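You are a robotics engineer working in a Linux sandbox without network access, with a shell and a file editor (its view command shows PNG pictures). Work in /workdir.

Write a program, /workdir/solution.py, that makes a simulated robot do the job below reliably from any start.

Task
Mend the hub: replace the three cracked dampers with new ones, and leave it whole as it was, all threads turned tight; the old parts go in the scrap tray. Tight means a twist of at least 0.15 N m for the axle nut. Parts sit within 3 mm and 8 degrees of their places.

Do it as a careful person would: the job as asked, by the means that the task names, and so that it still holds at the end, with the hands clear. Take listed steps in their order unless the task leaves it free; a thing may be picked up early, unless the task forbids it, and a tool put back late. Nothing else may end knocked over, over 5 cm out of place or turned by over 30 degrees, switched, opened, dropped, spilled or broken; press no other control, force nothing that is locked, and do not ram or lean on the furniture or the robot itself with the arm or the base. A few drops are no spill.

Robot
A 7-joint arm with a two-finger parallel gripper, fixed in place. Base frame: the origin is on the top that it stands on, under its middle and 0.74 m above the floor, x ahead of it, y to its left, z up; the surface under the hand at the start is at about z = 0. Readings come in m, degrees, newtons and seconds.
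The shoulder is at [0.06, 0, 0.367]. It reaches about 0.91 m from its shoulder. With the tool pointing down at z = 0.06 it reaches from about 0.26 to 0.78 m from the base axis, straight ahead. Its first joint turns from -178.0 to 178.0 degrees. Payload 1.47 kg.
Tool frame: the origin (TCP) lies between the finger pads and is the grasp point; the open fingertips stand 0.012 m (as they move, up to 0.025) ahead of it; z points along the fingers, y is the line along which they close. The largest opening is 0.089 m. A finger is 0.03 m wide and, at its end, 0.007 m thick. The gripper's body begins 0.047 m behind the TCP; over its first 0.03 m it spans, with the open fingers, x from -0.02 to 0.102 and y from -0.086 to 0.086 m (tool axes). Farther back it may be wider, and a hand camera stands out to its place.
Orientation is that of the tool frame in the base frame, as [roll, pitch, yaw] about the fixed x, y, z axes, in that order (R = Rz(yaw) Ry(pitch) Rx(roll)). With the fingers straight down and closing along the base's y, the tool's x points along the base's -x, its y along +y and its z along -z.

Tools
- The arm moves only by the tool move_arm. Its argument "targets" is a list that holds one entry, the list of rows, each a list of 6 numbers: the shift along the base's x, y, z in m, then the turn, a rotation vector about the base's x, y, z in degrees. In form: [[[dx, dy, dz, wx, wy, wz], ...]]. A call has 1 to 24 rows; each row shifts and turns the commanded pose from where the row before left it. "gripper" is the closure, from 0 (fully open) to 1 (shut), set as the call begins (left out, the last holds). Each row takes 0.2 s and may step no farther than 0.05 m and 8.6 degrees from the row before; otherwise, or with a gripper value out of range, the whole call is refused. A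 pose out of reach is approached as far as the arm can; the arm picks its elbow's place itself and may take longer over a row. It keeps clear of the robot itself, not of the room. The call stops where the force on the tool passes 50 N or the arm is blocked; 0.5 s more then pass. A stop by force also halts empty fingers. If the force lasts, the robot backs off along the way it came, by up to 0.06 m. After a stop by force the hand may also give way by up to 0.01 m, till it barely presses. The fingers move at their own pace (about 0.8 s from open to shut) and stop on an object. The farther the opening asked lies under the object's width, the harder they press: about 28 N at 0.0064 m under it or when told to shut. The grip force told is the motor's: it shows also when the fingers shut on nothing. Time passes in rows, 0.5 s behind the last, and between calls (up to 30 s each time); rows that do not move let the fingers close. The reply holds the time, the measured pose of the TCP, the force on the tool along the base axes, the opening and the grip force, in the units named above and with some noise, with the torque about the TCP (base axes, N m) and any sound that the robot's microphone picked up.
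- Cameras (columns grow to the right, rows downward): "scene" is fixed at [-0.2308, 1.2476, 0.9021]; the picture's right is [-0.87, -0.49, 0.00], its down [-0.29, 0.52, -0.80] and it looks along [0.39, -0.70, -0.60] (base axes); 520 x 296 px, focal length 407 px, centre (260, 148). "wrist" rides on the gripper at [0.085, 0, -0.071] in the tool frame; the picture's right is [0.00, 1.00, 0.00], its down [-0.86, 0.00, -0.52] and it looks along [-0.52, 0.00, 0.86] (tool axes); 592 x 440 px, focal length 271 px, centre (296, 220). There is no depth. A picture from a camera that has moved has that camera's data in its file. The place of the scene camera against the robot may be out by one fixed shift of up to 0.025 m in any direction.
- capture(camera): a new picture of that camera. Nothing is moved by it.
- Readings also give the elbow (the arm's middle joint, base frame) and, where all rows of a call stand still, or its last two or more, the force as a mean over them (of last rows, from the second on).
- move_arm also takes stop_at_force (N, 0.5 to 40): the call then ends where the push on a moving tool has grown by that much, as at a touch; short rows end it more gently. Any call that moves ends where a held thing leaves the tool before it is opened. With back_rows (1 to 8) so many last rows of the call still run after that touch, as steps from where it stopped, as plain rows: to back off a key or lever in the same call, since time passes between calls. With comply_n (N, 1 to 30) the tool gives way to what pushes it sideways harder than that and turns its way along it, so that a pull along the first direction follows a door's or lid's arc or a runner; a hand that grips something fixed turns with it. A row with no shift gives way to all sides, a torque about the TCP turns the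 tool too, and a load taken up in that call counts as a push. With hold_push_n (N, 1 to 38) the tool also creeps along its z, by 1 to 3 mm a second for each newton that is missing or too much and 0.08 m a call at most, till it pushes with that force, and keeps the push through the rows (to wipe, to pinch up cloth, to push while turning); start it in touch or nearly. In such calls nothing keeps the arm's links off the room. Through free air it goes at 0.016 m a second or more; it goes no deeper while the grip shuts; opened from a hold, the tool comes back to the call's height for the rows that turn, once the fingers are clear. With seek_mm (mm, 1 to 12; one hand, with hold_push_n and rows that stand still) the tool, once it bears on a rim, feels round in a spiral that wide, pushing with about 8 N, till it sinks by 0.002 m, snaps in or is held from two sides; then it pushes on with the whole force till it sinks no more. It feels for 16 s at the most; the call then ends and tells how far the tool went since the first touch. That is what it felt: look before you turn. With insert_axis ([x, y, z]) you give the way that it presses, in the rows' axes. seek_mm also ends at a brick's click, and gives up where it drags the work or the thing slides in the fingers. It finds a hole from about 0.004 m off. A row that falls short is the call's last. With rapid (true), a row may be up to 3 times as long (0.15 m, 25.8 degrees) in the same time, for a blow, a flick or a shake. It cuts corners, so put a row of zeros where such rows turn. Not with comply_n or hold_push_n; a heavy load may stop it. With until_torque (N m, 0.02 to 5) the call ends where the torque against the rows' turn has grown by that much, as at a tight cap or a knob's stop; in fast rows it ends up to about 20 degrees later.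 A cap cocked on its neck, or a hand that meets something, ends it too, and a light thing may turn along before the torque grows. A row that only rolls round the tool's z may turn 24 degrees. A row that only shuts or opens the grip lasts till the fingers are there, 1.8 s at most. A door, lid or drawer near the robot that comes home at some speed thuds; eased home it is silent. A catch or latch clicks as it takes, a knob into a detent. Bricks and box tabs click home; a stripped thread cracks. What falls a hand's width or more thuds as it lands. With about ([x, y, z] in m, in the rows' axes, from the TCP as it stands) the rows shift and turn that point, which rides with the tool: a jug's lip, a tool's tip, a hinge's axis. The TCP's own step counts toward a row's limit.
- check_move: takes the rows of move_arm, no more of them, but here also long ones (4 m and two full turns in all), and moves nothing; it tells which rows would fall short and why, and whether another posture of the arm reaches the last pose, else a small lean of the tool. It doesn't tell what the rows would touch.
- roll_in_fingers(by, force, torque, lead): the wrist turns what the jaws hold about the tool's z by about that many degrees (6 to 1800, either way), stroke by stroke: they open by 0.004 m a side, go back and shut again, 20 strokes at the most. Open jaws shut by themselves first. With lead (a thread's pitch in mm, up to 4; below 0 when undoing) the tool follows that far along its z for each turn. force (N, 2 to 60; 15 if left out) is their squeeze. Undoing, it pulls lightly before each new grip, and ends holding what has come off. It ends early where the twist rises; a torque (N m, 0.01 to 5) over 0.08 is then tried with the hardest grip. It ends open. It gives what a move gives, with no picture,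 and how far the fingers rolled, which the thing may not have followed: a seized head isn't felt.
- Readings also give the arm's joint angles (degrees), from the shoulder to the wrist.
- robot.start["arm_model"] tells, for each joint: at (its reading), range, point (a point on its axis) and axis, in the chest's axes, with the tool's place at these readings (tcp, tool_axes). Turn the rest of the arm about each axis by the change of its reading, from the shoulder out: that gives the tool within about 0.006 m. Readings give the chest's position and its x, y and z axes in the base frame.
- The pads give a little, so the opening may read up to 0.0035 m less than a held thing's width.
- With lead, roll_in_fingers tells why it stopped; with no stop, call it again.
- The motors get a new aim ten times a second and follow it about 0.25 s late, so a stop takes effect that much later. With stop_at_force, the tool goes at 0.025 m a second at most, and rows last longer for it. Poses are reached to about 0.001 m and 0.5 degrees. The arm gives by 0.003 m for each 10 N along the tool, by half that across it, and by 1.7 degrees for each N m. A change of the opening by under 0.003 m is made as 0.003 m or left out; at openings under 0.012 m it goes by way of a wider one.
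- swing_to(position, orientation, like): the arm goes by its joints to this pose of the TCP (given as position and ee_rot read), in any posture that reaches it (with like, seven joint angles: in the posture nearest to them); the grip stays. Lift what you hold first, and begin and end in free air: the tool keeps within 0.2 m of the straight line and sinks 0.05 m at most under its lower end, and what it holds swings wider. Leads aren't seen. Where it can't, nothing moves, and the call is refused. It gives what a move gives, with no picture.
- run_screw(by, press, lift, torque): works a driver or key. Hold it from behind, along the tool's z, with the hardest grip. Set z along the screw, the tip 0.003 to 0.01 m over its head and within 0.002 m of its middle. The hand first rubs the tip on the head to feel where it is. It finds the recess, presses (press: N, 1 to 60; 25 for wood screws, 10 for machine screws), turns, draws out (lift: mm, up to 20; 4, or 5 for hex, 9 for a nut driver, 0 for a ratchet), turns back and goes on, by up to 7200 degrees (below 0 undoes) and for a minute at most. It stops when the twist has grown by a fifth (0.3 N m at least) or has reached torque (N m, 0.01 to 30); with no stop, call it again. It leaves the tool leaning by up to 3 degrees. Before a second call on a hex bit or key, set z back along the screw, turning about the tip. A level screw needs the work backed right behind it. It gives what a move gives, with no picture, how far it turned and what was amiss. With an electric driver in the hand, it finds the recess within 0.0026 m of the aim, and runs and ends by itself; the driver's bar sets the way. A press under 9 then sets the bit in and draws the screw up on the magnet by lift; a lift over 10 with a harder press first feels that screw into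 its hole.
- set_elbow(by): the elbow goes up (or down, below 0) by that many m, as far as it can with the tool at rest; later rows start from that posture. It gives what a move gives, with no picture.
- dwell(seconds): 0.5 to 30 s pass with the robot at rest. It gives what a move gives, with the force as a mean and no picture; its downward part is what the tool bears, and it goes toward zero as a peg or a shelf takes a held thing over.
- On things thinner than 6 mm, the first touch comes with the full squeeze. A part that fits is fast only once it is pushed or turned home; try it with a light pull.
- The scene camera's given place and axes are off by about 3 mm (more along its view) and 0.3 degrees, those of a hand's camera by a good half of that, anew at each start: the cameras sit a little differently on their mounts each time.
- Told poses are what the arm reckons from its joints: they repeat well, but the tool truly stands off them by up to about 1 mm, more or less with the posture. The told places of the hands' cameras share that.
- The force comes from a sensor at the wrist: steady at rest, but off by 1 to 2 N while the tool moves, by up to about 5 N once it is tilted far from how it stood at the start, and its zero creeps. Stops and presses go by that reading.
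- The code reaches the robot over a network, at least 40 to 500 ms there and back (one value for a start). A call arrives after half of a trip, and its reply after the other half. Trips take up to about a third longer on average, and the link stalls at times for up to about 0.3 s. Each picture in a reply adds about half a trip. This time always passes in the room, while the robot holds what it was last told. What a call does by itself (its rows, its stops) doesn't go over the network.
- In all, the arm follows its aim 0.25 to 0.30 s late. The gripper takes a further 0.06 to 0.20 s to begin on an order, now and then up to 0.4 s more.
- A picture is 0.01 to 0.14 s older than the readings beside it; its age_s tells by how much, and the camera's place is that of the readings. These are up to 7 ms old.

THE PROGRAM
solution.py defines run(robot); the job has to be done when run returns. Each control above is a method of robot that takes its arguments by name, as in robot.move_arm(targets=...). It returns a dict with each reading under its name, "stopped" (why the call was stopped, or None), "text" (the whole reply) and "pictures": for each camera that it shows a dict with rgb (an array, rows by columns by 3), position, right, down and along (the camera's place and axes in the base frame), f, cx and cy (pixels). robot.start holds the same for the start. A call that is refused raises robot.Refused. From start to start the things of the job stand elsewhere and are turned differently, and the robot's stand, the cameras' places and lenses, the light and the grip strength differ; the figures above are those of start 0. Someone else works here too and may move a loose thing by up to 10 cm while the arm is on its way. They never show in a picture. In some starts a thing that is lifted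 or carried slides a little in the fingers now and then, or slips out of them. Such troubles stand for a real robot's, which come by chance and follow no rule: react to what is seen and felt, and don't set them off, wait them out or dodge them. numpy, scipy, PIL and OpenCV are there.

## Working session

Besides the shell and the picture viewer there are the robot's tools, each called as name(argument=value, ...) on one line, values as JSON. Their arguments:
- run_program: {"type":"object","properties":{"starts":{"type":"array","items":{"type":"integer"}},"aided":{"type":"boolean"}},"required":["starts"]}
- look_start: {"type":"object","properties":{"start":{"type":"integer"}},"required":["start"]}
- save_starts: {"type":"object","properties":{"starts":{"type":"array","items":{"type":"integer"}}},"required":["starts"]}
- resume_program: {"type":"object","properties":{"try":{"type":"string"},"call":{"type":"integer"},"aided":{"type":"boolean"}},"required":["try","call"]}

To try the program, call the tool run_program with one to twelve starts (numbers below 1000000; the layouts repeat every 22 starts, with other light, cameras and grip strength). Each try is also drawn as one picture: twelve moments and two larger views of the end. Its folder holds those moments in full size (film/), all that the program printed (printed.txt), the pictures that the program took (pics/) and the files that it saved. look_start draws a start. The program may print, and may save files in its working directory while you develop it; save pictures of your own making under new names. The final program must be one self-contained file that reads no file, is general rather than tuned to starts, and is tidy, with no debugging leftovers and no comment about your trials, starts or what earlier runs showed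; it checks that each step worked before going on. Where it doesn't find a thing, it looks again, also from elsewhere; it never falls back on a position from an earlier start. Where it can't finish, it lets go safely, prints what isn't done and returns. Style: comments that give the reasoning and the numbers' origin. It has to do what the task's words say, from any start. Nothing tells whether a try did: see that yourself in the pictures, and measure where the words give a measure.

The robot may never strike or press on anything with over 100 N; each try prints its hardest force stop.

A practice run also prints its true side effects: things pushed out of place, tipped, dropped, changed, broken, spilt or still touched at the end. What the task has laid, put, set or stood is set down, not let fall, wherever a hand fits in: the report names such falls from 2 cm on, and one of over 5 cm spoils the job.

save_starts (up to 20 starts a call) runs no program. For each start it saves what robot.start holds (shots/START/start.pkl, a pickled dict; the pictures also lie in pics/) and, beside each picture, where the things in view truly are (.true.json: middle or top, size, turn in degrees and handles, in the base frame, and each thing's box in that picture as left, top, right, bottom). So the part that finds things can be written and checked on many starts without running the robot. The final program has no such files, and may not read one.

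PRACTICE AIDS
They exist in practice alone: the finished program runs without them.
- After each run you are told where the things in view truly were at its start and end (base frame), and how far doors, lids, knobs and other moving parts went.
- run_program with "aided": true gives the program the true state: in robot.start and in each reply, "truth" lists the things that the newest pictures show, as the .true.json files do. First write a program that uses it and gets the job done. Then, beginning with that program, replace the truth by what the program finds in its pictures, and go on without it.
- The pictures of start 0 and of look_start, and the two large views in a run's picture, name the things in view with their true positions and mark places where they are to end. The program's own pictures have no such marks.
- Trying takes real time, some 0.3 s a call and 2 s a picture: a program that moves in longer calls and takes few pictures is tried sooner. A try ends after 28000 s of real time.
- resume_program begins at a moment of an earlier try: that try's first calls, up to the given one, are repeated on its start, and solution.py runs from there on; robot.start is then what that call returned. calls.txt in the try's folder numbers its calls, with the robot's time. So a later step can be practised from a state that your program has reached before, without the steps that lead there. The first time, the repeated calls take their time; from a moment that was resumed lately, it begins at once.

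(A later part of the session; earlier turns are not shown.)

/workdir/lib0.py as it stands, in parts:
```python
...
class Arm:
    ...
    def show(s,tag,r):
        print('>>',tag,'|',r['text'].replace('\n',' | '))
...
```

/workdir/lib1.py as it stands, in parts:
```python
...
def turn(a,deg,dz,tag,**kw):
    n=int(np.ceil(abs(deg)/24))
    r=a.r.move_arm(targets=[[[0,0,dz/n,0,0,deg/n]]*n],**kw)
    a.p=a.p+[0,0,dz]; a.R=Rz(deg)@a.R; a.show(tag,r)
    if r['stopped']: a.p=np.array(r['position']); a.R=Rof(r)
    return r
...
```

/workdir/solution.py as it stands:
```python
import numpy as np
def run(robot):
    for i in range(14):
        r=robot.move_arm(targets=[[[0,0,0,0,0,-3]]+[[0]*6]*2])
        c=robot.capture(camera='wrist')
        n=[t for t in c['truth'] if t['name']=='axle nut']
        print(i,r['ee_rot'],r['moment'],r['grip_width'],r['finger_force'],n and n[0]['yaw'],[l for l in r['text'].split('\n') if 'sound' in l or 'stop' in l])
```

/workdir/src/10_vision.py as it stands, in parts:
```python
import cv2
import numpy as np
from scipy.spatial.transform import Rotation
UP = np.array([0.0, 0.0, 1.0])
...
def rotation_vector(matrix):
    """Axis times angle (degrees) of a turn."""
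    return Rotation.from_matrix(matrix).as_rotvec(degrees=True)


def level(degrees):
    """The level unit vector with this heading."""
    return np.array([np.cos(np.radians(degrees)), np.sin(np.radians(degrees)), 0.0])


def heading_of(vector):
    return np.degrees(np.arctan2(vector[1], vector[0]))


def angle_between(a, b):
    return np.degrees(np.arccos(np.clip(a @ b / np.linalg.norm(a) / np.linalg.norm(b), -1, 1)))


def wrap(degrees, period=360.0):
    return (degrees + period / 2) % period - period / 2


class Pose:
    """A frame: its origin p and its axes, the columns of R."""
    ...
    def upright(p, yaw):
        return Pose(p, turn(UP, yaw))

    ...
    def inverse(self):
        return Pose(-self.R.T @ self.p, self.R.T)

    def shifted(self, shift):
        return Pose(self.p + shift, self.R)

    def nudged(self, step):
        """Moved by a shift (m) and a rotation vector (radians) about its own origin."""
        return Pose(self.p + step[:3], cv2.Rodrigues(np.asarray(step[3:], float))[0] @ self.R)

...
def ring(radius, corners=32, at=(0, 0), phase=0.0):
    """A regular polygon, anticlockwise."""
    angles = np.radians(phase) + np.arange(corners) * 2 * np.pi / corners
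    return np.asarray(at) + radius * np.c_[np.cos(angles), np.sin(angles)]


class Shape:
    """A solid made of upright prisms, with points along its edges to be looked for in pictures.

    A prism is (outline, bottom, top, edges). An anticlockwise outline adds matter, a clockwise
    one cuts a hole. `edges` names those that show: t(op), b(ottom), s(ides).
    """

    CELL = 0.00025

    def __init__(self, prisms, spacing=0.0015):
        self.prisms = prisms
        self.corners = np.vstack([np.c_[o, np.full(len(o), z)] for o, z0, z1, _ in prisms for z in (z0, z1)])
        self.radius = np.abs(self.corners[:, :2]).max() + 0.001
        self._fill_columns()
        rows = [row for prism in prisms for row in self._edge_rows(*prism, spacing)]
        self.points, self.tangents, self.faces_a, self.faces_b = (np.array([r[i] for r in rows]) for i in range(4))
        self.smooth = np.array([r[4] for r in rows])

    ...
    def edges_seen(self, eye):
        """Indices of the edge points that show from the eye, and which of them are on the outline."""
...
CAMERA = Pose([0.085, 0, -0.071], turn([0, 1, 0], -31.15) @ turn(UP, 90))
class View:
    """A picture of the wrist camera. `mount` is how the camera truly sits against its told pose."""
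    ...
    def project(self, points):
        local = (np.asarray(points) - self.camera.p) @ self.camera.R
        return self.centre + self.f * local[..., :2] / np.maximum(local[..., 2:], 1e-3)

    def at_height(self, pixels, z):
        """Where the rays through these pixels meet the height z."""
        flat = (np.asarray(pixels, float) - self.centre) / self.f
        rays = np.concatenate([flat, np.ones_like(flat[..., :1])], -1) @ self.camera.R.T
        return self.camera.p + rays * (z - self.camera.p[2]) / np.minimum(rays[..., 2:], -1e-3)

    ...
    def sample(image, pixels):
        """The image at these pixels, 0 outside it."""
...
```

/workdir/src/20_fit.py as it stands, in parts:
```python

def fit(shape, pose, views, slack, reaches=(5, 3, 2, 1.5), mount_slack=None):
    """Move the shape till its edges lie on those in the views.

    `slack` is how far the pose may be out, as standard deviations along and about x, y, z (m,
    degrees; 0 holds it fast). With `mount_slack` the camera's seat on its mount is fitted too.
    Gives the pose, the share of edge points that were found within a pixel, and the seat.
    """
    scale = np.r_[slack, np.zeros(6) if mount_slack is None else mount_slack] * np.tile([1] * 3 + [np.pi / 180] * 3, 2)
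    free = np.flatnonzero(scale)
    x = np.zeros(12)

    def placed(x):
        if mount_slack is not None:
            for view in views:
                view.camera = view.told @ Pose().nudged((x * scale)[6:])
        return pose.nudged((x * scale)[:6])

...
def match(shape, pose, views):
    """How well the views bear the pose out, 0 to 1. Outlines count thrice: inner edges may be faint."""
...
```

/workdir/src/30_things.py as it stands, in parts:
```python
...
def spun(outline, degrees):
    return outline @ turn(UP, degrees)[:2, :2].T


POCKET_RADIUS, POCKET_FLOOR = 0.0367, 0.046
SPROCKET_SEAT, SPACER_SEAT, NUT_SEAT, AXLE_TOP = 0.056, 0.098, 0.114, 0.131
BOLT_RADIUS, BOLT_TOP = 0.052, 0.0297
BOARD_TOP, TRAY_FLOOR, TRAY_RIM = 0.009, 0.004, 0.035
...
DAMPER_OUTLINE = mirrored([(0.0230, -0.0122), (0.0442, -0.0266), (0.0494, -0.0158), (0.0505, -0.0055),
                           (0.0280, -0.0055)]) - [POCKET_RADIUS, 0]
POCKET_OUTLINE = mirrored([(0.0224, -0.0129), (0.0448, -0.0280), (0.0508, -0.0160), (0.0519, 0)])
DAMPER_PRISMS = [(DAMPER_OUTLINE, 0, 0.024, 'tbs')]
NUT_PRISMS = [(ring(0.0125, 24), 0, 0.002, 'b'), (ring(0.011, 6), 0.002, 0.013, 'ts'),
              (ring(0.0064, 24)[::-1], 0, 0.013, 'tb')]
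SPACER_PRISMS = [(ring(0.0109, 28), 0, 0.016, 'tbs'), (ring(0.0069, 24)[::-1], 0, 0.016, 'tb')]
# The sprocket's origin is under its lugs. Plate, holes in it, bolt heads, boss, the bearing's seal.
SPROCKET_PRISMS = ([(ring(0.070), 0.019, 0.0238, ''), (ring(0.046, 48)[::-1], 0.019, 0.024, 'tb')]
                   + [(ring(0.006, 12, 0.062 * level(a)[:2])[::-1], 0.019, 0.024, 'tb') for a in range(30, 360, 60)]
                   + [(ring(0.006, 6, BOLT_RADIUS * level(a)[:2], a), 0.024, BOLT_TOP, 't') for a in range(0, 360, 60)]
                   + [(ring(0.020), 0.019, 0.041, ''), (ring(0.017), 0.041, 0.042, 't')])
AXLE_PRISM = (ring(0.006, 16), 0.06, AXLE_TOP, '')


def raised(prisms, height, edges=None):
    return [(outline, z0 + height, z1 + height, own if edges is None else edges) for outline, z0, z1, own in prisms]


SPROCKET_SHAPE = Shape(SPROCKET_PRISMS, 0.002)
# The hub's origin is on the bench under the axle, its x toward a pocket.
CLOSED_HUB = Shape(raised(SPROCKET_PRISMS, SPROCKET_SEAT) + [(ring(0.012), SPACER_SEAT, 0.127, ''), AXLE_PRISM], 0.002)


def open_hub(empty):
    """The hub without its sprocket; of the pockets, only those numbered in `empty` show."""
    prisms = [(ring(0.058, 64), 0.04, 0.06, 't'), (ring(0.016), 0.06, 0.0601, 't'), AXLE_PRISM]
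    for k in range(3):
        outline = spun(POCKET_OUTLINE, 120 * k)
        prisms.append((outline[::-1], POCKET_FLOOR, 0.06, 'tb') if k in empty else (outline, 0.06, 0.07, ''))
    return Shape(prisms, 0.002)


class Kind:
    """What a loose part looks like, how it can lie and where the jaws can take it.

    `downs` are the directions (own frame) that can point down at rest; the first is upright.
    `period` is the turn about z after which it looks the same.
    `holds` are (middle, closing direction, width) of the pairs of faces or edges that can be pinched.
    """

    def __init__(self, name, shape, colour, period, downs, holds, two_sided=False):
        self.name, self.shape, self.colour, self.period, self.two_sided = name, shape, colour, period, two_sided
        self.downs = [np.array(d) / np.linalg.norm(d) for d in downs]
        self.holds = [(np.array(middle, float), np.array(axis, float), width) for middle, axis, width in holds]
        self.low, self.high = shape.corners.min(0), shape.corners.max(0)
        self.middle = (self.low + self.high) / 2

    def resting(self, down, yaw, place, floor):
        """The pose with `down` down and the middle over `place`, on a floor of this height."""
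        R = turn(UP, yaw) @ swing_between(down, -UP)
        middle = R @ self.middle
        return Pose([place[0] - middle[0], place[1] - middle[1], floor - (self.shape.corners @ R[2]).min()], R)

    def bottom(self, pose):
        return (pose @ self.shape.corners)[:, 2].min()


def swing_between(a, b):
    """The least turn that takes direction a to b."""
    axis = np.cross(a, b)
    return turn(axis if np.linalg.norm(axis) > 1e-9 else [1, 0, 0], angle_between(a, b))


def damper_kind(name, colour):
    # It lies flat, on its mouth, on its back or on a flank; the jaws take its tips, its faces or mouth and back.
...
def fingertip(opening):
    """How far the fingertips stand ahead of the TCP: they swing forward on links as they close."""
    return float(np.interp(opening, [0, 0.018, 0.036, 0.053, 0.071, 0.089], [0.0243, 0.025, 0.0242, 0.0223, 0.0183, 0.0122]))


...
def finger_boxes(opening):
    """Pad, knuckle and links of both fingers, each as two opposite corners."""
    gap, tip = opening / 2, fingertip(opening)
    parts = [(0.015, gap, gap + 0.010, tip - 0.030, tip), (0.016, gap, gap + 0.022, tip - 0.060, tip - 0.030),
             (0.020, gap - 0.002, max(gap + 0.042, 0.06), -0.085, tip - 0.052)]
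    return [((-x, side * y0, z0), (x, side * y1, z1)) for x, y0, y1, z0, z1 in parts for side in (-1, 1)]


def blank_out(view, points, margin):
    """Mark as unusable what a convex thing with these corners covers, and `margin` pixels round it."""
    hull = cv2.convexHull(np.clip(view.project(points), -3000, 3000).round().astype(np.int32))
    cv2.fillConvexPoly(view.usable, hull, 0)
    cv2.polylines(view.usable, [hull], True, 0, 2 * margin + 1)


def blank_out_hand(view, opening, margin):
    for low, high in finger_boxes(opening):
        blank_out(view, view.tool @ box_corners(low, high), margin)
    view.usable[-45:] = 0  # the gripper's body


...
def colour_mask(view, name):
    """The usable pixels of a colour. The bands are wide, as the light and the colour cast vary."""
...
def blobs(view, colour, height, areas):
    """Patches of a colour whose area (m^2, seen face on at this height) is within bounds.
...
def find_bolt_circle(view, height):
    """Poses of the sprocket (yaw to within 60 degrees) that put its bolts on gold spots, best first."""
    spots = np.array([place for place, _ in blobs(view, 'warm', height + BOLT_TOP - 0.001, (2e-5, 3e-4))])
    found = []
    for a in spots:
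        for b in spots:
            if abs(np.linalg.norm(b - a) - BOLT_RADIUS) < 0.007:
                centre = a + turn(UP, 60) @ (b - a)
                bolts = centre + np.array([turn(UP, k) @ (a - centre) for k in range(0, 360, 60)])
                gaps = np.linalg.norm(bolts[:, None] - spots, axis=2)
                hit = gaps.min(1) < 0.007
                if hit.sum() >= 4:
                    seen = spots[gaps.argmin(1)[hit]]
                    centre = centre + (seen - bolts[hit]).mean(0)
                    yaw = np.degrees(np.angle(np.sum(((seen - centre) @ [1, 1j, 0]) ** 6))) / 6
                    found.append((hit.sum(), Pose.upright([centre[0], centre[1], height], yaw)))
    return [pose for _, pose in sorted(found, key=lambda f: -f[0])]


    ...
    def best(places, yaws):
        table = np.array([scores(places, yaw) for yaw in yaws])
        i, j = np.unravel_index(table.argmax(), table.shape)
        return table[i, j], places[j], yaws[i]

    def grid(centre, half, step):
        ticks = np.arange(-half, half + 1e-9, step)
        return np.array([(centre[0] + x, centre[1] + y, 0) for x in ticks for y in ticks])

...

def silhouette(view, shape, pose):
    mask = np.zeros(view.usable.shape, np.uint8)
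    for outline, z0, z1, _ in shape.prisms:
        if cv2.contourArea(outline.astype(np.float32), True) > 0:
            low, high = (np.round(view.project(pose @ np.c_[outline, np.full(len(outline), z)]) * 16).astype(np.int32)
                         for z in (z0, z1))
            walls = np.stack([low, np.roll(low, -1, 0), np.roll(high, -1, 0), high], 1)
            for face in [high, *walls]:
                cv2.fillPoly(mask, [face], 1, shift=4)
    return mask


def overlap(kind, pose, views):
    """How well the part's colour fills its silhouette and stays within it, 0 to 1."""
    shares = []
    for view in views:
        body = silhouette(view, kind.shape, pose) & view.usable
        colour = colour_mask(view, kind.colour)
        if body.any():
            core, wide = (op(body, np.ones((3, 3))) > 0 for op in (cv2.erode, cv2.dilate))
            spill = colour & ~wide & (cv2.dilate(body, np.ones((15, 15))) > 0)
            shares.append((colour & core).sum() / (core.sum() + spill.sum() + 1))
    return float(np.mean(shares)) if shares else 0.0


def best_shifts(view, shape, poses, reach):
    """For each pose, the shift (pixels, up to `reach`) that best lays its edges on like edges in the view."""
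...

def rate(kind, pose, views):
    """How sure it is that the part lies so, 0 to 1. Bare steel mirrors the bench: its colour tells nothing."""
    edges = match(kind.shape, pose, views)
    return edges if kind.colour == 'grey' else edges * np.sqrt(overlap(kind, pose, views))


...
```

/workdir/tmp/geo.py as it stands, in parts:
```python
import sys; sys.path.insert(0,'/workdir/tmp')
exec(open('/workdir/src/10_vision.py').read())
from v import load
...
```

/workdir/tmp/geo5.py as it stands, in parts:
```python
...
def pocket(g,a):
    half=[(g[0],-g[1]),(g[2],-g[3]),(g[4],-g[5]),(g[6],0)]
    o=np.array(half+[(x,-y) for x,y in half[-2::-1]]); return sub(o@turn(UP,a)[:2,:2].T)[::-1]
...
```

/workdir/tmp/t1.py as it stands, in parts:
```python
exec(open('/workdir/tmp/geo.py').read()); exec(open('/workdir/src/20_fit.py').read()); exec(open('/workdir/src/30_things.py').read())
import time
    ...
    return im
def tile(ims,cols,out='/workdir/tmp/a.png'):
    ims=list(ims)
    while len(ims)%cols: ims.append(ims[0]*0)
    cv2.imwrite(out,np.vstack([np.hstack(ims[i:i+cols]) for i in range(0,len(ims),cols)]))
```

```bash
cd /workdir && cat > src/40_room.py <<'E'


# ---------------------------------------------------------------------------------------------
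# The room, as far as the arm has to keep clear of it.

SHOULDER = np.array([0.06, 0.0, 0.0])
# The robot's own plate, which overhangs the bench, and its column.
STAND_BLOCKS = [block((-0.17, -0.135, 0), (0.14, 0.215, 0.076)), block((-0.02, -0.08, 0), (0.14, 0.08, 0.42), 0.08)]
HUB_BLOCKS = [post(0.08, 0, 0.008), post(0.066, 0, 0.05), post(0.058, 0, 0.06), post(0.006, 0, AXLE_TOP)]
BOARD_BLOCKS = [block((-0.112, -0.112, 0), (0.112, 0.112, BOARD_TOP))]
# The tray's walls are taken 0.01 thick, to allow for how well its place is known.
TRAY_BLOCKS = ([block((-0.1, -0.08, 0), (0.1, 0.08, TRAY_FLOOR))]
               + [block((x - 0.005, -0.083, 0), (x + 0.005, 0.083, TRAY_RIM)) for x in (-0.098, 0.098)]
               + [block((-0.103, y - 0.005, 0), (0.103, y + 0.005, TRAY_RIM)) for y in (-0.078, 0.078)])
LEAFLET_BLOCKS = [block((-0.22, -0.008, 0), (0.22, 0.04, 0.315), R=turn([1, 0, 0], -30)),
                  block((-0.22, 0.12, 0), (0.22, 0.21, 0.265))]
CLOTH_TOP = 0.055


def azimuth(point):
    return heading_of(point - SHOULDER)


def span(points, point):
    """The level distance."""
    return np.linalg.norm((np.asarray(points) - point)[..., :2], axis=-1)


class Thing:
    """Something that takes up room. While it is not `known`, its pose only says where to look first."""

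    def __init__(self, blocks, pose, known=True):
        self.blocks, self.pose, self.known = blocks, pose, known

    def gaps(self, points):
        """The distance from each point to it, below 0 inside."""
        local, gaps = self.pose.inverse() @ points, np.inf
        for frame, half, rounding in self.blocks:
            x, y, z = (np.abs((local - frame.p) @ frame.R) - half + [rounding, rounding, 0]).T
            across = np.hypot(np.maximum(x, 0), np.maximum(y, 0)) + np.minimum(np.maximum(x, y), 0) - rounding
            gaps = np.minimum(gaps, np.hypot(np.maximum(across, 0), np.maximum(z, 0)) + np.minimum(np.maximum(across, z), 0))
        return gaps


class Part(Thing):
    """A thing that is handled. `fitted` tells that it sits in the hub or on its axle."""

    def __init__(self, kind, pose, fitted=False):
        super().__init__(kind.blocks, pose, known=fitted)
        self.kind, self.fitted = kind, fitted

    @property
    def middle(self):
        return self.pose @ self.kind.middle


class Room:
    """The things found so far, and maps of the bench in square cells."""

    CELL, CORNER = 0.005, -0.95

    def __init__(self):
        self.stand = Thing(STAND_BLOCKS, Pose())
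        self.things, self.out_of_bounds = [self.stand], [self.stand]
        ticks = np.arange(self.CORNER, 1.0, self.CELL)
        self.cells = np.dstack([*np.meshgrid(ticks, ticks), np.zeros((len(ticks),) * 2)])
        self.bare = np.zeros(self.cells.shape[:2], bool)
        self.to_cloth = self.to_edge = np.ones(self.bare.shape)

    def add(self, thing):
        self.things.append(thing)
        return thing

    def lookup(self, grid, points):
        index = np.clip(np.round((points[..., :2] - self.CORNER) / self.CELL).astype(int), 0, len(grid) - 1)
        return grid[index[..., 1], index[..., 0]]

    def depth_in(self, mask):
        """How far each cell lies inside the mask."""
        return cv2.distanceTransform(mask.astype(np.uint8), cv2.DIST_L2, 5) * self.CELL

    def map_bench(self, views):
        """A cell is bare if any view shows blue there, and under the yellow cloth if all that see it agree."""
        def count(masks, height):
            return sum(v.sample(m.astype(np.float32), v.project(self.cells + height * UP)) > 0.5 for v, m in zip(views, masks))

        blue = (count([colour_mask(v, 'blue') for v in views], 0) > 0) | self.bare
        blue = cv2.morphologyEx(blue.astype(np.uint8), cv2.MORPH_CLOSE, np.ones((3, 3)))
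        _, labels, stats, _ = cv2.connectedComponentsWithStats(blue)
        if len(stats) > 1:
            hull = cv2.convexHull(cv2.findNonZero((labels == 1 + stats[1:, 4].argmax()).astype(np.uint8)))
            self.to_edge = self.depth_in(cv2.fillConvexPoly(np.zeros_like(blue), hull, 1))
            self.bare = (blue > 0) & (self.to_edge > 0)
        yellow, seen = count([colour_mask(v, 'gold') for v in views], 0.015), count([v.usable for v in views], 0.015)
        # Patches under 0.03 m across are the nut and the bolts.
        cloth = cv2.morphologyEx(((yellow > 0) & (yellow >= seen)).astype(np.uint8), cv2.MORPH_OPEN, np.ones((6, 6)))
        self.to_cloth = self.depth_in(cloth == 0)

    def gaps(self, points, without=None):
        """The distance from each point to the nearest thing on the bench."""
        return np.min([thing.gaps(points) for thing in self.things if thing.known and thing is not without], axis=0)

    def clearance(self, spheres, without=None, floor=0.0, cloth=True):
        """The least gap between these spheres (x, y, z, radius) and anything else."""
        points = spheres[:, :3]
        gaps = np.minimum(self.gaps(points, without), points[:, 2] - floor)
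        if cloth:
            gaps = np.minimum(gaps, np.maximum(self.lookup(self.to_cloth, points), points[:, 2] - CLOTH_TOP))
        return (gaps - spheres[:, 3]).min()

    def floor(self, place, without=None):
        """The height of what a part at this place would lie on."""
        heights = np.arange(0, 0.1, 0.0005)
        inside = self.gaps(np.array([(place[0], place[1], z) for z in heights]), without) < 1e-6
        return heights[inside].max(initial=0.0)

    def sighted(self, eye, place, height):
        """Where a part seen toward `place` has its middle, `height` over what bears it; None off the bench."""
        ray = (place - eye) / (eye[2] - place[2])
        points = eye + ray * np.append(np.arange(0, eye[2], 0.002), eye[2])[:, None]
        hit = points[np.argmax((self.gaps(points) <= 0) | (points[:, 2] < 1e-6))]
        if self.lookup(self.to_edge, hit) > 0 and all(thing.gaps(hit[None])[0] > 0.015 for thing in self.out_of_bounds):
            return hit - ray * height
        return None

    def free_places(self, radius, near, shunned):
        """Bare places in easy reach for a part of this radius, each with a cost, best first.

        Best is close to `near`, with room for the hand, and well off the `shunned` points and the bench's edge.
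        """
        places = self.cells[::3, ::3].reshape(-1, 3)
        places = places[(np.abs(span(places, SHOULDER) - 0.48) < 0.17) & self.lookup(self.bare, places)]
        gaps = [self.gaps(places + z * UP) for z in (0.003, 0.025)] + [self.lookup(self.depth_in(self.bare), places)]
        room = np.min(gaps, axis=0) - radius
        costs = (span(places, near) + 4 * np.maximum(0.045 - room, 0)
                 + 3 * np.maximum(0.11 - self.lookup(self.to_edge, places), 0)
                 + sum(np.maximum(0.13 + radius - span(places, point), 0) for point in shunned))
        return [(costs[i], places[i]) for i in np.argsort(costs) if room[i] > 0.012]
E
cat > src/50_arm.py <<'E'


# ---------------------------------------------------------------------------------------------
# The arm.

FULL_OPENING = 0.089


class Mishap(Exception):
    """A step went wrong; another try may mend it."""


def pointing_down(heading, pitch=0.0):
    """The tool's axes with the camera on this side; `pitch` swings the fingers toward that side."""
    return turn(UP, heading) @ turn([0, 1, 0], -pitch) @ np.diag([1.0, -1.0, -1.0])


def backed_off(tool, distance):
    return tool.shifted(-distance * tool.R[:, 2])


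def placed(pose, spheres):
    return np.c_[pose @ spheres[:, :3], spheres[:, 3]]


@functools.lru_cache
def hand_spheres(opening):
    """The hand in the tool's frame: points on the fingers, then the palm, the body and the camera."""
    rows = []
    for i, corners in enumerate(finger_boxes(opening)):
        ticks = [np.linspace(a, b, 2 + int(abs(b - a) / (0.012 if i < 2 else 0.025))) for a, b in zip(*corners)]
        rows += [(x, y, z, 0) for x in ticks[0] for y in ticks[1] for z in ticks[2]]
    rows += [(0, y, -0.067, 0.02) for y in (-0.02, 0.02)] + [(0, 0, z, 0.048) for z in (-0.12, -0.15, -0.19, -0.24)]
    rows += [(0.083, y, -0.072, 0.026) for y in (-0.025, 0, 0.025)] + [(0.065, 0, -0.11, 0.035)]
    return np.array(rows)


class Chain:
    """The arm's joints, from the robot's own model of them."""

    def __init__(self, start):
        model, chest = start['arm_model'], np.array(start['chest position'])
        self.zero, self.points = np.array(model['at']), model['point'] + chest
        self.axes = model['axis'] / np.linalg.norm(model['axis'], axis=1)[:, None]
        self.tool = Pose(model['tcp'] + chest, Rotation.from_matrix(np.transpose(model['tool_axes'])).as_matrix())
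        # Plans leave each joint 10 degrees, and stop short of the stretched elbow.
        self.limits = (np.array(model['range']) + [10, -10]).T
        self.limits[1, 3] = 165

    def forward(self, angles):
        """The tool's pose, and a point on and the direction of each joint's axis."""
        R, shift, points, axes = np.eye(3), np.zeros(3), [], []
        for point, axis, angle in zip(self.points, self.axes, np.radians(angles - self.zero)):
            points.append(R @ point + shift)
            axes.append(R @ axis)
            R = R @ cv2.Rodrigues(axis * angle)[0]
            shift = points[-1] - R @ point
        return Pose(shift, R) @ self.tool, np.array(points), np.array(axes)

    def solve(self, pose, seed=None):
        """Joint angles for a tool pose, or None. Without a seed: the plain posture, elbow up."""
        if seed is None:
            toward = azimuth(backed_off(pose, 0.2).p)
            seed = [toward, 20, 0, 110, 0, 50, wrap(toward - pose.yaw)]
        angles = np.clip(seed, *self.limits)
        for _ in range(30):
            tool, points, axes = self.forward(angles)
            # A radian counts as 0.3 m.
            error = np.r_[pose.p - tool.p, 0.3 * cv2.Rodrigues(pose.R @ tool.R.T)[0].ravel()]
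            if np.linalg.norm(error) < 3e-4:
                return angles
            slopes = np.vstack([np.cross(axes, tool.p - points).T, 0.3 * axes.T])
            for _ in range(2):
                step = np.degrees(slopes.T @ np.linalg.solve(slopes @ slopes.T + 1e-4 * np.eye(6), error))
                slopes[:, np.where(step > 0, angles >= self.limits[1], angles <= self.limits[0])] = 0
            angles = np.clip(angles + step / max(1, np.abs(step).max() / 25), *self.limits)
        return None

    def spheres(self, angles, hand):
        """The hand and the forearm, from the wrist to the elbow, at these angles."""
        tool, points, _ = self.forward(angles)
        return np.vstack([placed(tool, hand), np.c_[np.linspace(points[5], points[3], 6), np.full(6, 0.06)]])


class Arm:
    """The robot's calls. Every move starts from the measured pose, so that errors do not add up."""

    def __init__(self, robot):
        self.robot, self.chain = robot, Chain(robot.start)
        self.width = 0.0  # of what the jaws hold
        self.note(robot.start)

    def note(self, reply):
        self.reply, self.opening, self.joints = reply, reply['grip_width'], np.array(reply['joint angles'])
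        self.pose = Pose(reply['position'], Rotation.from_euler('xyz', reply['ee_rot'], degrees=True).as_matrix())
        if self.opening < self.width - 0.006:
            self.width = 0.0
            raise Mishap('the part slipped')

    def step(self, shift=(0, 0, 0), rotation=(0, 0, 0), pace=0.04, turn_pace=8.0, **options):
        """Move by a shift and a turn, so far a row at the most. Tells whether the move was stopped."""
        count = max(1, int(np.ceil(max(np.linalg.norm(shift) / pace, np.linalg.norm(rotation) / turn_pace) - 1e-6)))
        row = (np.r_[shift, rotation] / count).tolist()
        for done in range(0, count, 24):
            self.note(self.robot.move_arm(targets=[[row] * min(count - done, 24)], **options))
            if self.reply['stopped']:
                return True
        return False

    def toward(self, goal, pace=0.04, **options):
        return self.step(goal.p - self.pose.p, rotation_vector(goal.R @ self.pose.R.T), pace, **options)

    def glide(self, goal, pace=0.04, **options):
        """Go straight to a pose that is expected to be free."""
        if self.toward(goal, pace, **options) or np.linalg.norm(goal.p - self.pose.p) > 0.006:
            raise Mishap('the hand was held up on its way')

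    def swing(self, goal, angles):
        orientation = Rotation.from_matrix(goal.R).as_euler('xyz', degrees=True)
        self.note(self.robot.swing_to(position=goal.p.tolist(), orientation=orientation.tolist(), like=angles.tolist()))
        if self.reply['stopped']:
            raise Mishap('the arm was held up on its way')

    def open(self, opening):
        self.width = 0.0
        self.step(gripper=max(0.0, 1 - opening / FULL_OPENING))

    def shut(self):
        """Shut the jaws; gives the width of what they hold, 0 if nothing (the thinnest part is 0.013)."""
        self.step(gripper=1.0)
        self.width = self.opening if self.opening > 0.008 else 0.0
        return self.width

    def load(self):
        """The upward force on the tool, as a mean at rest."""
        self.note(self.robot.dwell(seconds=0.5))
        return self.reply['mean force'][2]

    def picture(self):
        # A picture is up to 0.14 s older than the pose that is told with it: let the arm come to rest.
        time.sleep(0.3)
        return self.robot.capture(camera='wrist')['pictures']['wrist']
E
python3 - <<'E'
import pickle
d=pickle.load(open('/workdir/runs/012_start0/sp_above.pkl','rb')); print(d['r'].keys())
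E
grep -n "mean force" lib0.py lib1.py runs/0*/solution.py | head -3; ls runs/012_start0/film | head -20
```

```text
dict_keys(['stopped', 'text', 'taken', 'truth'])
00_348s.png
01_367s.png
02_389s.png
03_389s.png
04_410s.png
05_432s.png
06_455s.png
07_481s.png
08_506s.png
09_506s.png
10_535s.png
11_550s.png
```

```bash
cd /workdir && python3 - <<'E'
import re
p='src/10_vision.py'; s=open(p).read()
s=s.replace("import cv2\nimport numpy","import functools\nimport time\n\nimport cv2\nimport numpy",1)
s=s.replace('''    one cuts a hole. `edges` names those that show: t(op), b(ottom), s(ides).
    """''','''    one cuts a hole. `edges` names those that show: t(op), b(ottom), s(ides).
    `colour` is given where the whole solid has one that can be told from the rest.
    """''')
s=s.replace('''    def __init__(self, prisms, spacing=0.0015):
        self.prisms = prisms
''','''    def __init__(self, prisms, colour=None, spacing=0.0015):
        self.prisms, self.colour = prisms, colour
''')
s=s.replace('''def wrap(degrees''','''def swing_between(a, b):
    """The least turn that takes direction a to b."""
    axis = np.cross(a, b)
    return turn(axis if np.linalg.norm(axis) > 1e-9 else [1, 0, 0], angle_between(a, b))


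def wrap(degrees''')
open(p,'w').write(s)

p='src/20_fit.py'; s=open(p).read()
s=s.replace("def fit(shape, pose, views, slack, reaches=(5, 3, 2, 1.5), mount_slack=None):","def fit(shape, pose, views, slack, reaches=(6, 4, 3, 2, 2, 1.5), axes=np.eye(3), mount_slack=None):")
s=s.replace('''as standard deviations along and about x, y, z (m,
    degrees; 0 holds it fast).''','''as standard deviations along and about the `axes` (m,
    degrees; 0 holds it fast).''')
s=s.replace("return pose.nudged((x * scale)[:6])","return pose.nudged(((x * scale)[:6].reshape(2, 3) @ axes.T).ravel())")
open(p,'w').write(s)

p='src/30_things.py'; s=open(p).read()
a=s.index('SPROCKET_SHAPE = Shape'); b=s.index('# ------',a)
new='''# The hub's origin is on the bench under the axle, its x toward a pocket.
CLOSED_HUB = Shape(raised(SPROCKET_PRISMS, SPROCKET_SEAT) + [(ring(0.012), SPACER_SEAT, 0.127, ''), AXLE_PRISM],
                   spacing=0.002)


def open_hub(empty):
    """The hub without its sprocket; of the pockets, only those numbered in `empty` show."""
    prisms = [(ring(0.058, 64), 0.04, HUB_TOP, 't'), (ring(0.016), HUB_TOP, HUB_TOP + 0.0001, 't'), AXLE_PRISM]
    for k in range(3):
        outline = spun(POCKET_OUTLINE, 120 * k)
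        prisms.append((outline[::-1], POCKET_FLOOR, HUB_TOP, 'tb') if k in empty else (outline, HUB_TOP, DAMPER_TOP, ''))
    return Shape(prisms, spacing=0.002)


def block(low, high, rounding=0.0, R=np.eye(3)):
    """An obstacle: a box between two corners (in the axes R), with its upright edges rounded."""
    return Pose(R @ np.add(low, high) / 2, R), np.subtract(high, low) / 2, rounding


def post(radius, bottom, top):
    return block((-radius, -radius, bottom), (radius, radius, top), radius)


class Kind:
    """What a part looks like, how it can lie and how the jaws can take it.

    shape, fitted_shape: what shows of it when it lies loose, and when it is in its place.
    colour, areas: the patches (m^2) that give it away from afar. `sure`: the least rating that it gets close by.
    period: the turn about z after which it is the same; `two_sided` if also when turned over.
    downs: the directions (own frame) that can point down at rest, each with how often the part
        must be set down and taken anew from there till it is upright.
    holds: for each pair of faces or edges that can be pinched, their middle, the closing
        direction, the width, and two vectors from the middle to the sides of the patch touched.
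    headings, tips: the grasps that can seat it take the first hold from straight above, with the
        tool's x at one of these headings and the fingertips this high over the part's bottom.
    """

    def __init__(self, name, shape, fitted_shape, blocks, colour, areas, sure, period, two_sided, downs, holds,
                 headings, tips):
        self.name, self.shape, self.fitted_shape, self.blocks = name, shape, fitted_shape, blocks
        self.colour, self.areas, self.sure, self.period, self.two_sided = colour, areas, sure, period, two_sided
        self.holds, self.headings, self.tips, self.width = holds, headings, tips, holds[0][2]
        self.low, self.high = shape.corners.min(0), shape.corners.max(0)
        self.middle = (self.low + self.high) / 2
        self.downs = [np.array(down) / np.linalg.norm(down) for down, _ in downs]
        # All parts are their own mirror images in y. Turned over will do, but is second best.
        self.rests = [(turn(UP, yaw) @ (down * [1, y, z]), regrips + (z < 0) / 2)
                      for z in ((1, -1) if two_sided else (1,)) for down, (_, regrips) in zip(self.downs, downs)
                      for y in (1, -1) for yaw in range(0, 360, period)]

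    def bottom(self, pose):
        return (pose @ self.shape.corners)[:, 2].min()

    def laid(self, R, place, floor):
        """The pose with these axes that has the middle over `place` and the lowest point on the floor."""
        middle = R @ self.middle
        return Pose([place[0] - middle[0], place[1] - middle[1], floor - self.bottom(Pose(R=R))], R)

    def restings(self, place, floor):
        """All ways to lie at a place, in steps of 10 degrees."""
        return [self.laid(turn(UP, yaw) @ swing_between(down, -UP), place, floor)
                for down in self.downs for yaw in range(0, self.period if abs(down[2]) == 1 else 360, 10)]

    def nearest_rest(self, R):
        """Let go with these axes: the turn by which it falls over, and the regrips that it then needs."""
        down, regrips = self.rests[np.argmin(np.round([down @ R[2] for down, _ in self.rests], 6))]
        return swing_between(R @ down, -UP), regrips


def damper_kind(name, colour):
    # It lies flat, on its mouth, on its back or on a flank; the jaws take its tips, mouth and back, or its faces.
    # In a pocket its upper 0.01 stands out, and the fingertips stay 0.0017 over the hub.
    return Kind(name, Shape([(DAMPER_OUTLINE, 0, 0.024, 'tbs')], colour), Shape([(DAMPER_OUTLINE, 0.014, 0.024, 'ts')], colour),
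                [block((-0.014, -0.027, 0), (0.014, 0.027, 0.024), 0.008)],
                colour, areas=(4e-4, 6e-3), sure=0.45, period=360, two_sided=True,
                downs=[(-UP, 0), ((1, 0, 0), 1), ((-1, 0, 0), 1), ((-0.562, 0.827, 0), 2)],
                holds=[((0.0075, 0, 0.012), (0, 1, 0), 0.053, (0.012 * UP, 0 * UP)),
                       ((0, 0, 0.012), (1, 0, 0), 0.0275, (0.012 * UP, (0, 0.008, 0))),
                       ((0, 0, 0.012), (0, 0, 1), 0.024, ((0.011, 0, 0), (0, 0.015, 0)))],
                headings=[0], tips=0.0157)


NEW_DAMPER, OLD_DAMPER = damper_kind('new damper', 'black'), damper_kind('cracked damper', 'brown')
NUT = Kind('axle nut', Shape(NUT_PRISMS + [(ring(0.0064, 24)[::-1], 0, 0.013, 'tb')], 'gold'), Shape(NUT_PRISMS),
           [post(0.0125, 0, 0.013)], 'gold', areas=(8e-5, 1.2e-3), sure=0.4, period=60, two_sided=False,
           downs=[(-UP, 0), ((0, 0.99, 0.26), 1), (UP, 2)],
           holds=[((0, 0, 0.0075), level(a), 0.019, (0.0055 * UP, 0.005 * level(a + 90))) for a in (90, 30, 150)],
           headings=range(0, 360, 60), tips=0.003)
# Bare steel mirrors what is round it, so the spacer's shapes have no colour.
SPACER = Kind('spacer', Shape(SPACER_PRISMS), Shape(SPACER_PRISMS[:1] + [(ring(0.006, 16), 0.016, 0.033, '')]),
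              [post(0.011, 0, 0.016)], 'grey', areas=(8e-5, 1.2e-3), sure=0.35, period=15, two_sided=True,
              downs=[(-UP, 0), ((1, 0, 0), 1)],
              holds=[((0, 0, 0.008), level(a), 0.022, (0.008 * UP, 0 * UP)) for a in range(90, 270, 15)],
              headings=range(0, 360, 15), tips=0.003)
SPROCKET = Kind('sprocket', *[Shape(SPROCKET_PRISMS, spacing=0.002)] * 2,
                [post(0.046, 0, 0.019), post(0.075, 0.019, 0.024), post(0.021, 0, 0.042)],
                'warm', areas=(2e-5, 3e-4), sure=0.45, period=120, two_sided=False, downs=[(-UP, 0)],
                holds=[((0, 0, 0.034), (0, 1, 0), 0.0415, (0.006 * UP, 0 * UP))], headings=range(0, 360, 15), tips=0.028)


'''
s=s[:a]+new+s[b:]
s=s.replace("POCKET_RADIUS, POCKET_FLOOR = 0.0367, 0.046","POCKET_RADIUS, POCKET_FLOOR, HUB_TOP, DAMPER_TOP = 0.0367, 0.046, 0.060, 0.070")
s=s.replace("DAMPER_PRISMS = [(DAMPER_OUTLINE, 0, 0.024, 'tbs')]\n","")
s=s.replace("""NUT_PRISMS = [(ring(0.0125, 24), 0, 0.002, 'b'), (ring(0.011, 6), 0.002, 0.013, 'ts'),
              (ring(0.0064, 24)[::-1], 0, 0.013, 'tb')]""","""NUT_PRISMS = [(ring(0.0125, 24), 0, 0.002, 'b'), (ring(0.011, 6), 0.002, 0.013, 'ts')]""")
s=s.replace("""SPACER_PRISMS = [(ring(0.0109, 28), 0, 0.016, 'tbs'), (ring(0.0069, 24)[::-1], 0, 0.016, 'tb')]""","""SPACER_PRISMS = [(ring(0.0108, 28), 0, 0.016, 'tbs'), (ring(0.0071, 24)[::-1], 0, 0.016, 'tb')]""")
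s=s.replace("AXLE_PRISM = (ring(0.006, 16), 0.06, AXLE_TOP, '')","AXLE_PRISM = (ring(0.006, 16), HUB_TOP, AXLE_TOP, '')")
s=s.replace('''def raised(prisms, height, edges=None):
    return [(outline, z0 + height, z1 + height, own if edges is None else edges) for outline, z0, z1, own in prisms]''','''def raised(prisms, height):
    return [(outline, z0 + height, z1 + height, edges) for outline, z0, z1, edges in prisms]''')
s=s.replace('''def overlap(kind, pose, views):''','''def overlap(shape, pose, views):''').replace("silhouette(view, kind.shape, pose)","silhouette(view, shape, pose)").replace("colour_mask(view, kind.colour)","colour_mask(view, shape.colour)")
a=s.index('def rate(')
s=s[:a]+'''def rate(shape, pose, views):
    """How sure it is that the shape lies so, 0 to 1."""
    return match(shape, pose, views) * (np.sqrt(overlap(shape, pose, views)) if shape.colour else 1)


def best_fit(shape, poses, views, within, slack, axes=np.eye(3)):
    """The best fit, and its rating, from any of these poses shifted by up to `within` in the last view."""
    view, middle = views[-1], shape.corners.mean(0)
    reach = int(within * view.f / np.linalg.norm(poses[0].p - view.camera.p)) + 1
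    ranked = sorted(zip(best_shifts(view, shape, poses, reach), poses), key=lambda r: -r[0][0])
    results = []
    for (_, shift), pose in ranked[:12]:
        point = pose @ middle
        pose = pose.shifted(view.at_height(view.project(point) + shift, point[2]) - point)
        pose = fit(shape, pose, views, slack, axes=axes)[0]
        results.append((pose, rate(shape, pose, views)))
    return max(results, key=lambda r: r[1])
'''
s=s.replace("blobs(view, 'warm', height + BOLT_TOP - 0.001, (2e-5, 3e-4))","blobs(view, SPROCKET.colour, height + BOLT_TOP - 0.001, SPROCKET.areas)")
open(p,'w').write(s)
E
cat > src/60_worker.py <<'E'


# ---------------------------------------------------------------------------------------------
# Taking parts up and setting them down.

PLAY = 0.016  # the jaws come and go this much wider than the part
HOVER = 0.06  # from this far back the camera sees a part clear of the fingers
SIGHT = np.array([-0.33, 0, 0.944])  # the line of sight, in the tool's frame, that is best clear of them
FLAT = [0.003, 0.003, 0, 0, 0, 5]  # the slack of a part that lies on something level
TOUCH = 4.0  # N; twice what the force reads wrong by in motion


def seating_grasps(kind):
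    """Poses of the tool, in the part's frame, with which the part can be put in its place."""
    above = [kind.holds[0][0][0], 0, kind.tips + fingertip(kind.width)]
    return [Pose(above, pointing_down(heading)) for heading in kind.headings]


def other_grasps(kind, pose):
    """Any grasp that leans by under 60 degrees: the tool's pose, the width, and the share of the hold that the pads cover."""
    for middle, axis, width, sides in kind.holds:
        middle, axis = pose @ middle, pose.R @ axis
        patch = np.array([(a, b) for a in np.linspace(-1, 1, 9) for b in (-1, 0, 1)]) @ np.array(sides) @ pose.R.T
        if abs(axis[2]) > 0.65:
            continue
        for y in (axis, -axis):
            for pitch in range(-50, 51, 10):
                z = turn(y, pitch) @ (y * y[2] - UP) / np.sqrt(1 - y[2] ** 2)
                R = np.c_[np.cross(y, z), y, z]
                for aside in np.arange(-0.012, 0.013, 0.006):
                    for depth in np.arange(0.010, -0.006, -0.003):
                        x, _, ahead = (patch @ R + [aside, 0, -depth]).T
                        share = np.mean((np.abs(x) < 0.014) & (ahead < -0.001))
                        if share > 0.3 and z[2] < -0.5:
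                            yield Pose(middle - R @ [aside, 0, fingertip(width) - depth], R), width, share


def releases(kind, grip, width):
    """Ways to set down a part that is held so, best first: a cost, and the tool's pose over a place at the origin.

    A part that is let go within 30 degrees of a rest drops onto it (the spacer tips back up to 54, a damper up to 41).
    """
    found = []
    for pitch in range(-30, 61, 10):
        R = pointing_down(0, pitch)
        fall, regrips = kind.nearest_rest(R @ grip.R)
        lean = angle_between(fall[2], UP)
        if lean < 6:
            R, lean = fall @ R, 0
        tool = kind.laid(R @ grip.R, np.zeros(3), 0) @ grip.inverse()
        hand = placed(tool, hand_spheres(round(width, 3)))
        drop = max(0, 0.0015 - (hand[:, 2] - hand[:, 3]).min())
        if lean <= 30 and drop < 0.01:
            found.append((10 * regrips + lean / 10 + abs(pitch) / 30 + 500 * drop, tool.shifted(drop * UP)))
    return sorted(found, key=lambda f: f[0])


class Worker:
    """Moves about the room, looks for parts, takes them up and sets them down."""

    def __init__(self, robot):
        self.arm, self.room = Arm(robot), Room()
        self.mount = None  # the camera's true seat, once it is measured
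        self.held = self.grip = None  # the part in the jaws, and its pose in the tool's frame
        self.chosen, self.failed = None, []
        # Swings stay above this height: over the leaflet till that is found, then over all that is loose.
        self.lowest = 0.36

    def is_free(self, tool, openings, without=None, margin=0.001, cloth=True):
        """Whether the arm reaches this pose without touching anything."""
        hand = np.vstack([hand_spheres(round(opening, 3)) for opening in openings])
        if self.room.clearance(placed(tool, hand), without, cloth=cloth) < margin:
            return False
        angles = self.arm.chain.solve(tool)
        return angles is not None and self.room.clearance(self.arm.chain.spheres(angles, hand), without, cloth=cloth) >= margin

    def choose(self, options, without=None, cloth=True):
        """Of (cost, tool pose, width), the cheapest that is free, with its way in. What has failed twice is left out."""
        def failures(tool):
            return sum(np.linalg.norm(tool.p - other.p) < 0.01 and np.abs(tool.R - other.R).max() < 0.2 for other in self.failed)

        for _, tool, width in sorted(options, key=lambda option: option[0]):
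            if failures(tool) < 2 and all(self.is_free(backed_off(tool, back), (width, width + PLAY), without, cloth=cloth)
                                          for back in (0, HOVER, HOVER / 3)):
                self.chosen = tool
                return tool, width
        return None

    def lifted(self, pose, height, seed=None):
        """The pose lifted to this height, and drawn in if need be, with its joint angles."""
        for inward in (0, 0.03, 0.08, 0.15):
            higher = pose.shifted(max(height - pose.p[2], 0) * UP - inward * level(azimuth(pose.p)))
            angles = self.arm.chain.solve(higher, seed)
            if angles is not None:
                return higher, angles
        raise Mishap('a place is out of reach')

    def travel(self, goal):
        """Go up, swing across and come down; as low as is clear, so that a part that slips has least far to fall."""
        hand = hand_spheres(round(self.arm.opening, 3))
        if self.held:
            ticks = [np.linspace(a, b, 2 + int((b - a) / 0.025)) for a, b in zip(self.held.kind.low, self.held.kind.high)]
            hand = np.vstack([hand, placed(self.grip, np.stack(np.meshgrid(*ticks, [0.0]), -1).reshape(-1, 4))])
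        for height in np.arange(0.09, 0.56, 0.02):
            (start, first), (end, last) = self.lifted(self.arm.pose, height, self.arm.joints), self.lifted(goal, height)
            # Each step of the check moves the hand by about 0.02 m.
            count = 2 + int(np.abs((last - first) / [1.5, 1.5, 2, 2, 4, 4, 10]).max())
            if all(self.room.clearance(self.arm.chain.spheres(angles, hand), floor=self.lowest) > 0.02
                   for angles in np.linspace(first, last, count)):
                break
        else:
            raise Mishap('there is no clear way')
        if np.linalg.norm(start.p - self.arm.pose.p) > 0.002:
            self.arm.glide(start)
        self.arm.swing(end, last)
        if np.linalg.norm(goal.p - end.p) > 0.002:
            self.arm.glide(goal, 0.03)

    def look(self):
        """A view with the hand blanked out. What it holds is measured first, as it may have slid."""
        view = View(self.arm.picture(), self.mount or Pose())
        blank_out_hand(view, self.arm.opening, 3 if self.mount else 8)
        if self.held:
            self.measure_grip(view)
            blank_out(view, view.tool @ self.grip @ self.held.kind.shape.corners, 3)
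        return view

    def measure_grip(self, view):
        """Between flat pads a part can only slide along the tool's x and z and turn about its y."""
        shape, pose, axes = self.held.kind.shape, view.tool @ self.grip, view.tool.R
        steady = fit(shape, pose, [view], [0.001, 0.0005, 0.0003, 0.3, 1, 2], (4, 3, 2, 1.5), axes)[0]
        middle = pose @ self.held.kind.middle
        turned = [Pose(middle, turn(axes[:, 1], a) @ pose.R) @ Pose(-self.held.kind.middle) for a in range(-30, 31, 10)]
        slid, rating = best_fit(shape, turned, [view], 0.012, [0.003, 0.0005, 0.003, 0.3, 6, 2], axes)
        has_slid = rating > max(self.held.kind.sure, 1.15 * rate(shape, steady, [view]))
        self.grip = view.tool.inverse() @ (slid if has_slid else steady)

    def look_at(self, point, distance, side=0):
        """Look at a point from above, with the camera to one side; the hand leans where it would not reach."""
        toward = azimuth(point)
        for more in (0, 0.06, 0.12, 0.2):
            for lean in (0, 15, 30, 45, 60):
                R = turn(level(toward + 90), -lean) @ pointing_down(toward + side)
                tool = Pose(point - R @ (CAMERA.p + (distance + more) * SIGHT), R)
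                if self.is_free(tool, [FULL_OPENING], margin=0.025):
                    self.travel(tool)
                    return self.look()
        return None

    def overview(self, toward):
        """Look over the bench from high up and close to the robot, which keeps the hand off the walls."""
        self.travel(Pose(SHOULDER + 0.37 * level(toward) + 0.5 * UP, pointing_down(toward, 35)))
        return self.look()

    def sightings(self, kind, views):
        """Places on the bench where a part of this kind may be, each with how doubtful it is (0 to 1)."""
        for view in views:
            if kind is SPROCKET:
                seen = [(pose.p, 1) for z in (0, 0.03, 0.06) for pose in find_bolt_circle(view, z)[:1]]
            else:
                seen = [(self.room.sighted(view.camera.p, place, kind.middle[2]), share)
                        for place, share in blobs(view, kind.colour, kind.middle[2], kind.areas)]
            yield from ((place, 1 - share) for place, share in seen if place is not None)

    def find(self, part, views=()):
        """Look for a part: in these views, round where it was last, then over the whole bench."""
        guess = part.middle * [1, 1, 0]
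        passed = [thing.middle for thing in self.room.things if isinstance(thing, Part) and thing.known]

        def searches():
            yield views, 0.5
            for side in (0, 90):
                yield [view for view in [self.look_at(guess, 0.33, side)] if view], 0.5
            yield [self.overview(azimuth(guess) + side) for side in (0, -35, 35)], 1.0

        for found, most_doubt in searches():
            seen = sorted(self.sightings(part.kind, found), key=lambda s: span(s[0], guess) + 0.5 * s[1])
            for place in [place for place, doubt in seen if doubt <= most_doubt][:12]:
                if all(span(place, other) > 0.02 for other in passed):
                    passed.append(place)
                    if self.examine(part, place):
                        return
        raise Mishap(f'the {part.kind.name} is not to be found')

    def examine(self, part, place):
        """Look at a place from two sides, which gives height and lean too. Tells whether the part is there."""
        kind = part.kind
        views = [view for view in (self.look_at(place, 0.2, side) for side in (-60, 60)) if view]
        if not views:
            return False
        pose, rating = best_fit(kind.shape, kind.restings(place, self.room.floor(place)), views, 0.02, [0.004] * 3 + [8] * 3)
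        lying = fit(kind.shape, self.settled(kind, pose), views, FLAT)[0]
        if rate(kind.shape, lying, views) > 0.9 * rating:
            pose = lying
        if rating > kind.sure:
            part.pose, part.known, part.fitted = self.right_way_up(kind, pose), True, False
        return part.known

    def right_way_up(self, kind, pose):
        """Of the two like faces of a part, call the upper one its top."""
        return pose @ Pose(2 * kind.middle * UP, np.diag([1, -1, -1])) if kind.two_sided and pose.R[2, 2] < 0 else pose

    def settled(self, kind, pose):
        """Where a part comes to rest from this pose."""
        middle = pose @ kind.middle
        return kind.laid(kind.nearest_rest(pose.R)[0] @ pose.R, middle, self.room.floor(middle))

    def confirm(self, part):
        """Look whether a loose part is still where it is thought to be, and correct its place."""
        pose, rating = best_fit(part.kind.shape, [part.pose], [self.look()], 0.008, FLAT)
        if rating < part.kind.sure:
            part.known, self.chosen = False, None
            raise Mishap(f'the {part.kind.name} is not where it was')
        part.pose = pose

    def choose_grasp(self, part, side):
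        """A grasp that can seat the part if there is one, else the one that brings it nearest to upright."""
        kind = part.kind

        def twist(tool):
            return abs(wrap(tool.yaw - azimuth(tool.p) - side)) / 180

        def others():
            for tool, width, share in other_grasps(kind, part.pose):
                hand = placed(tool, hand_spheres(width))
                if (hand[:, 2] - hand[:, 3]).min() > 0.001:
                    for cost, _ in releases(kind, tool.inverse() @ part.pose, width)[:1]:
                        yield cost + angle_between(tool.R[:, 2], -UP) / 30 + 2 * (1 - share) + twist(tool), tool, width

        seating = [(twist(tool), tool, kind.width) for tool in (part.pose @ grasp for grasp in seating_grasps(kind))]
        # The cloth is soft and its outline is rough: at a pinch the fingers may brush it.
        for cloth in (True, False):
            choice = self.choose(seating, part, cloth) or (kind is not SPROCKET and self.choose(others(), part, cloth))
            if choice:
                return part.pose.inverse() @ choice[0], choice[1]
        raise Mishap(f'the fingers cannot get at the {kind.name}')

    def pinch(self, part, side=0):
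        """Shut the jaws on a part, by choice with the camera this far round from pointing outward."""
        grasp, width = self.choose_grasp(part, side)
        self.travel(backed_off(part.pose @ grasp, HOVER))
        self.arm.open(width + PLAY)
        if not part.fitted:
            self.confirm(part)
        tool = part.pose @ grasp
        # In two goes: the second takes out what the joints' friction has left of the first.
        for back in (0.025, 0):
            self.arm.toward(backed_off(tool, back), 0.005, stop_at_force=TOUCH + 2)
        # The pads give by up to 0.0035; the nut is 0.006 wider over its flange.
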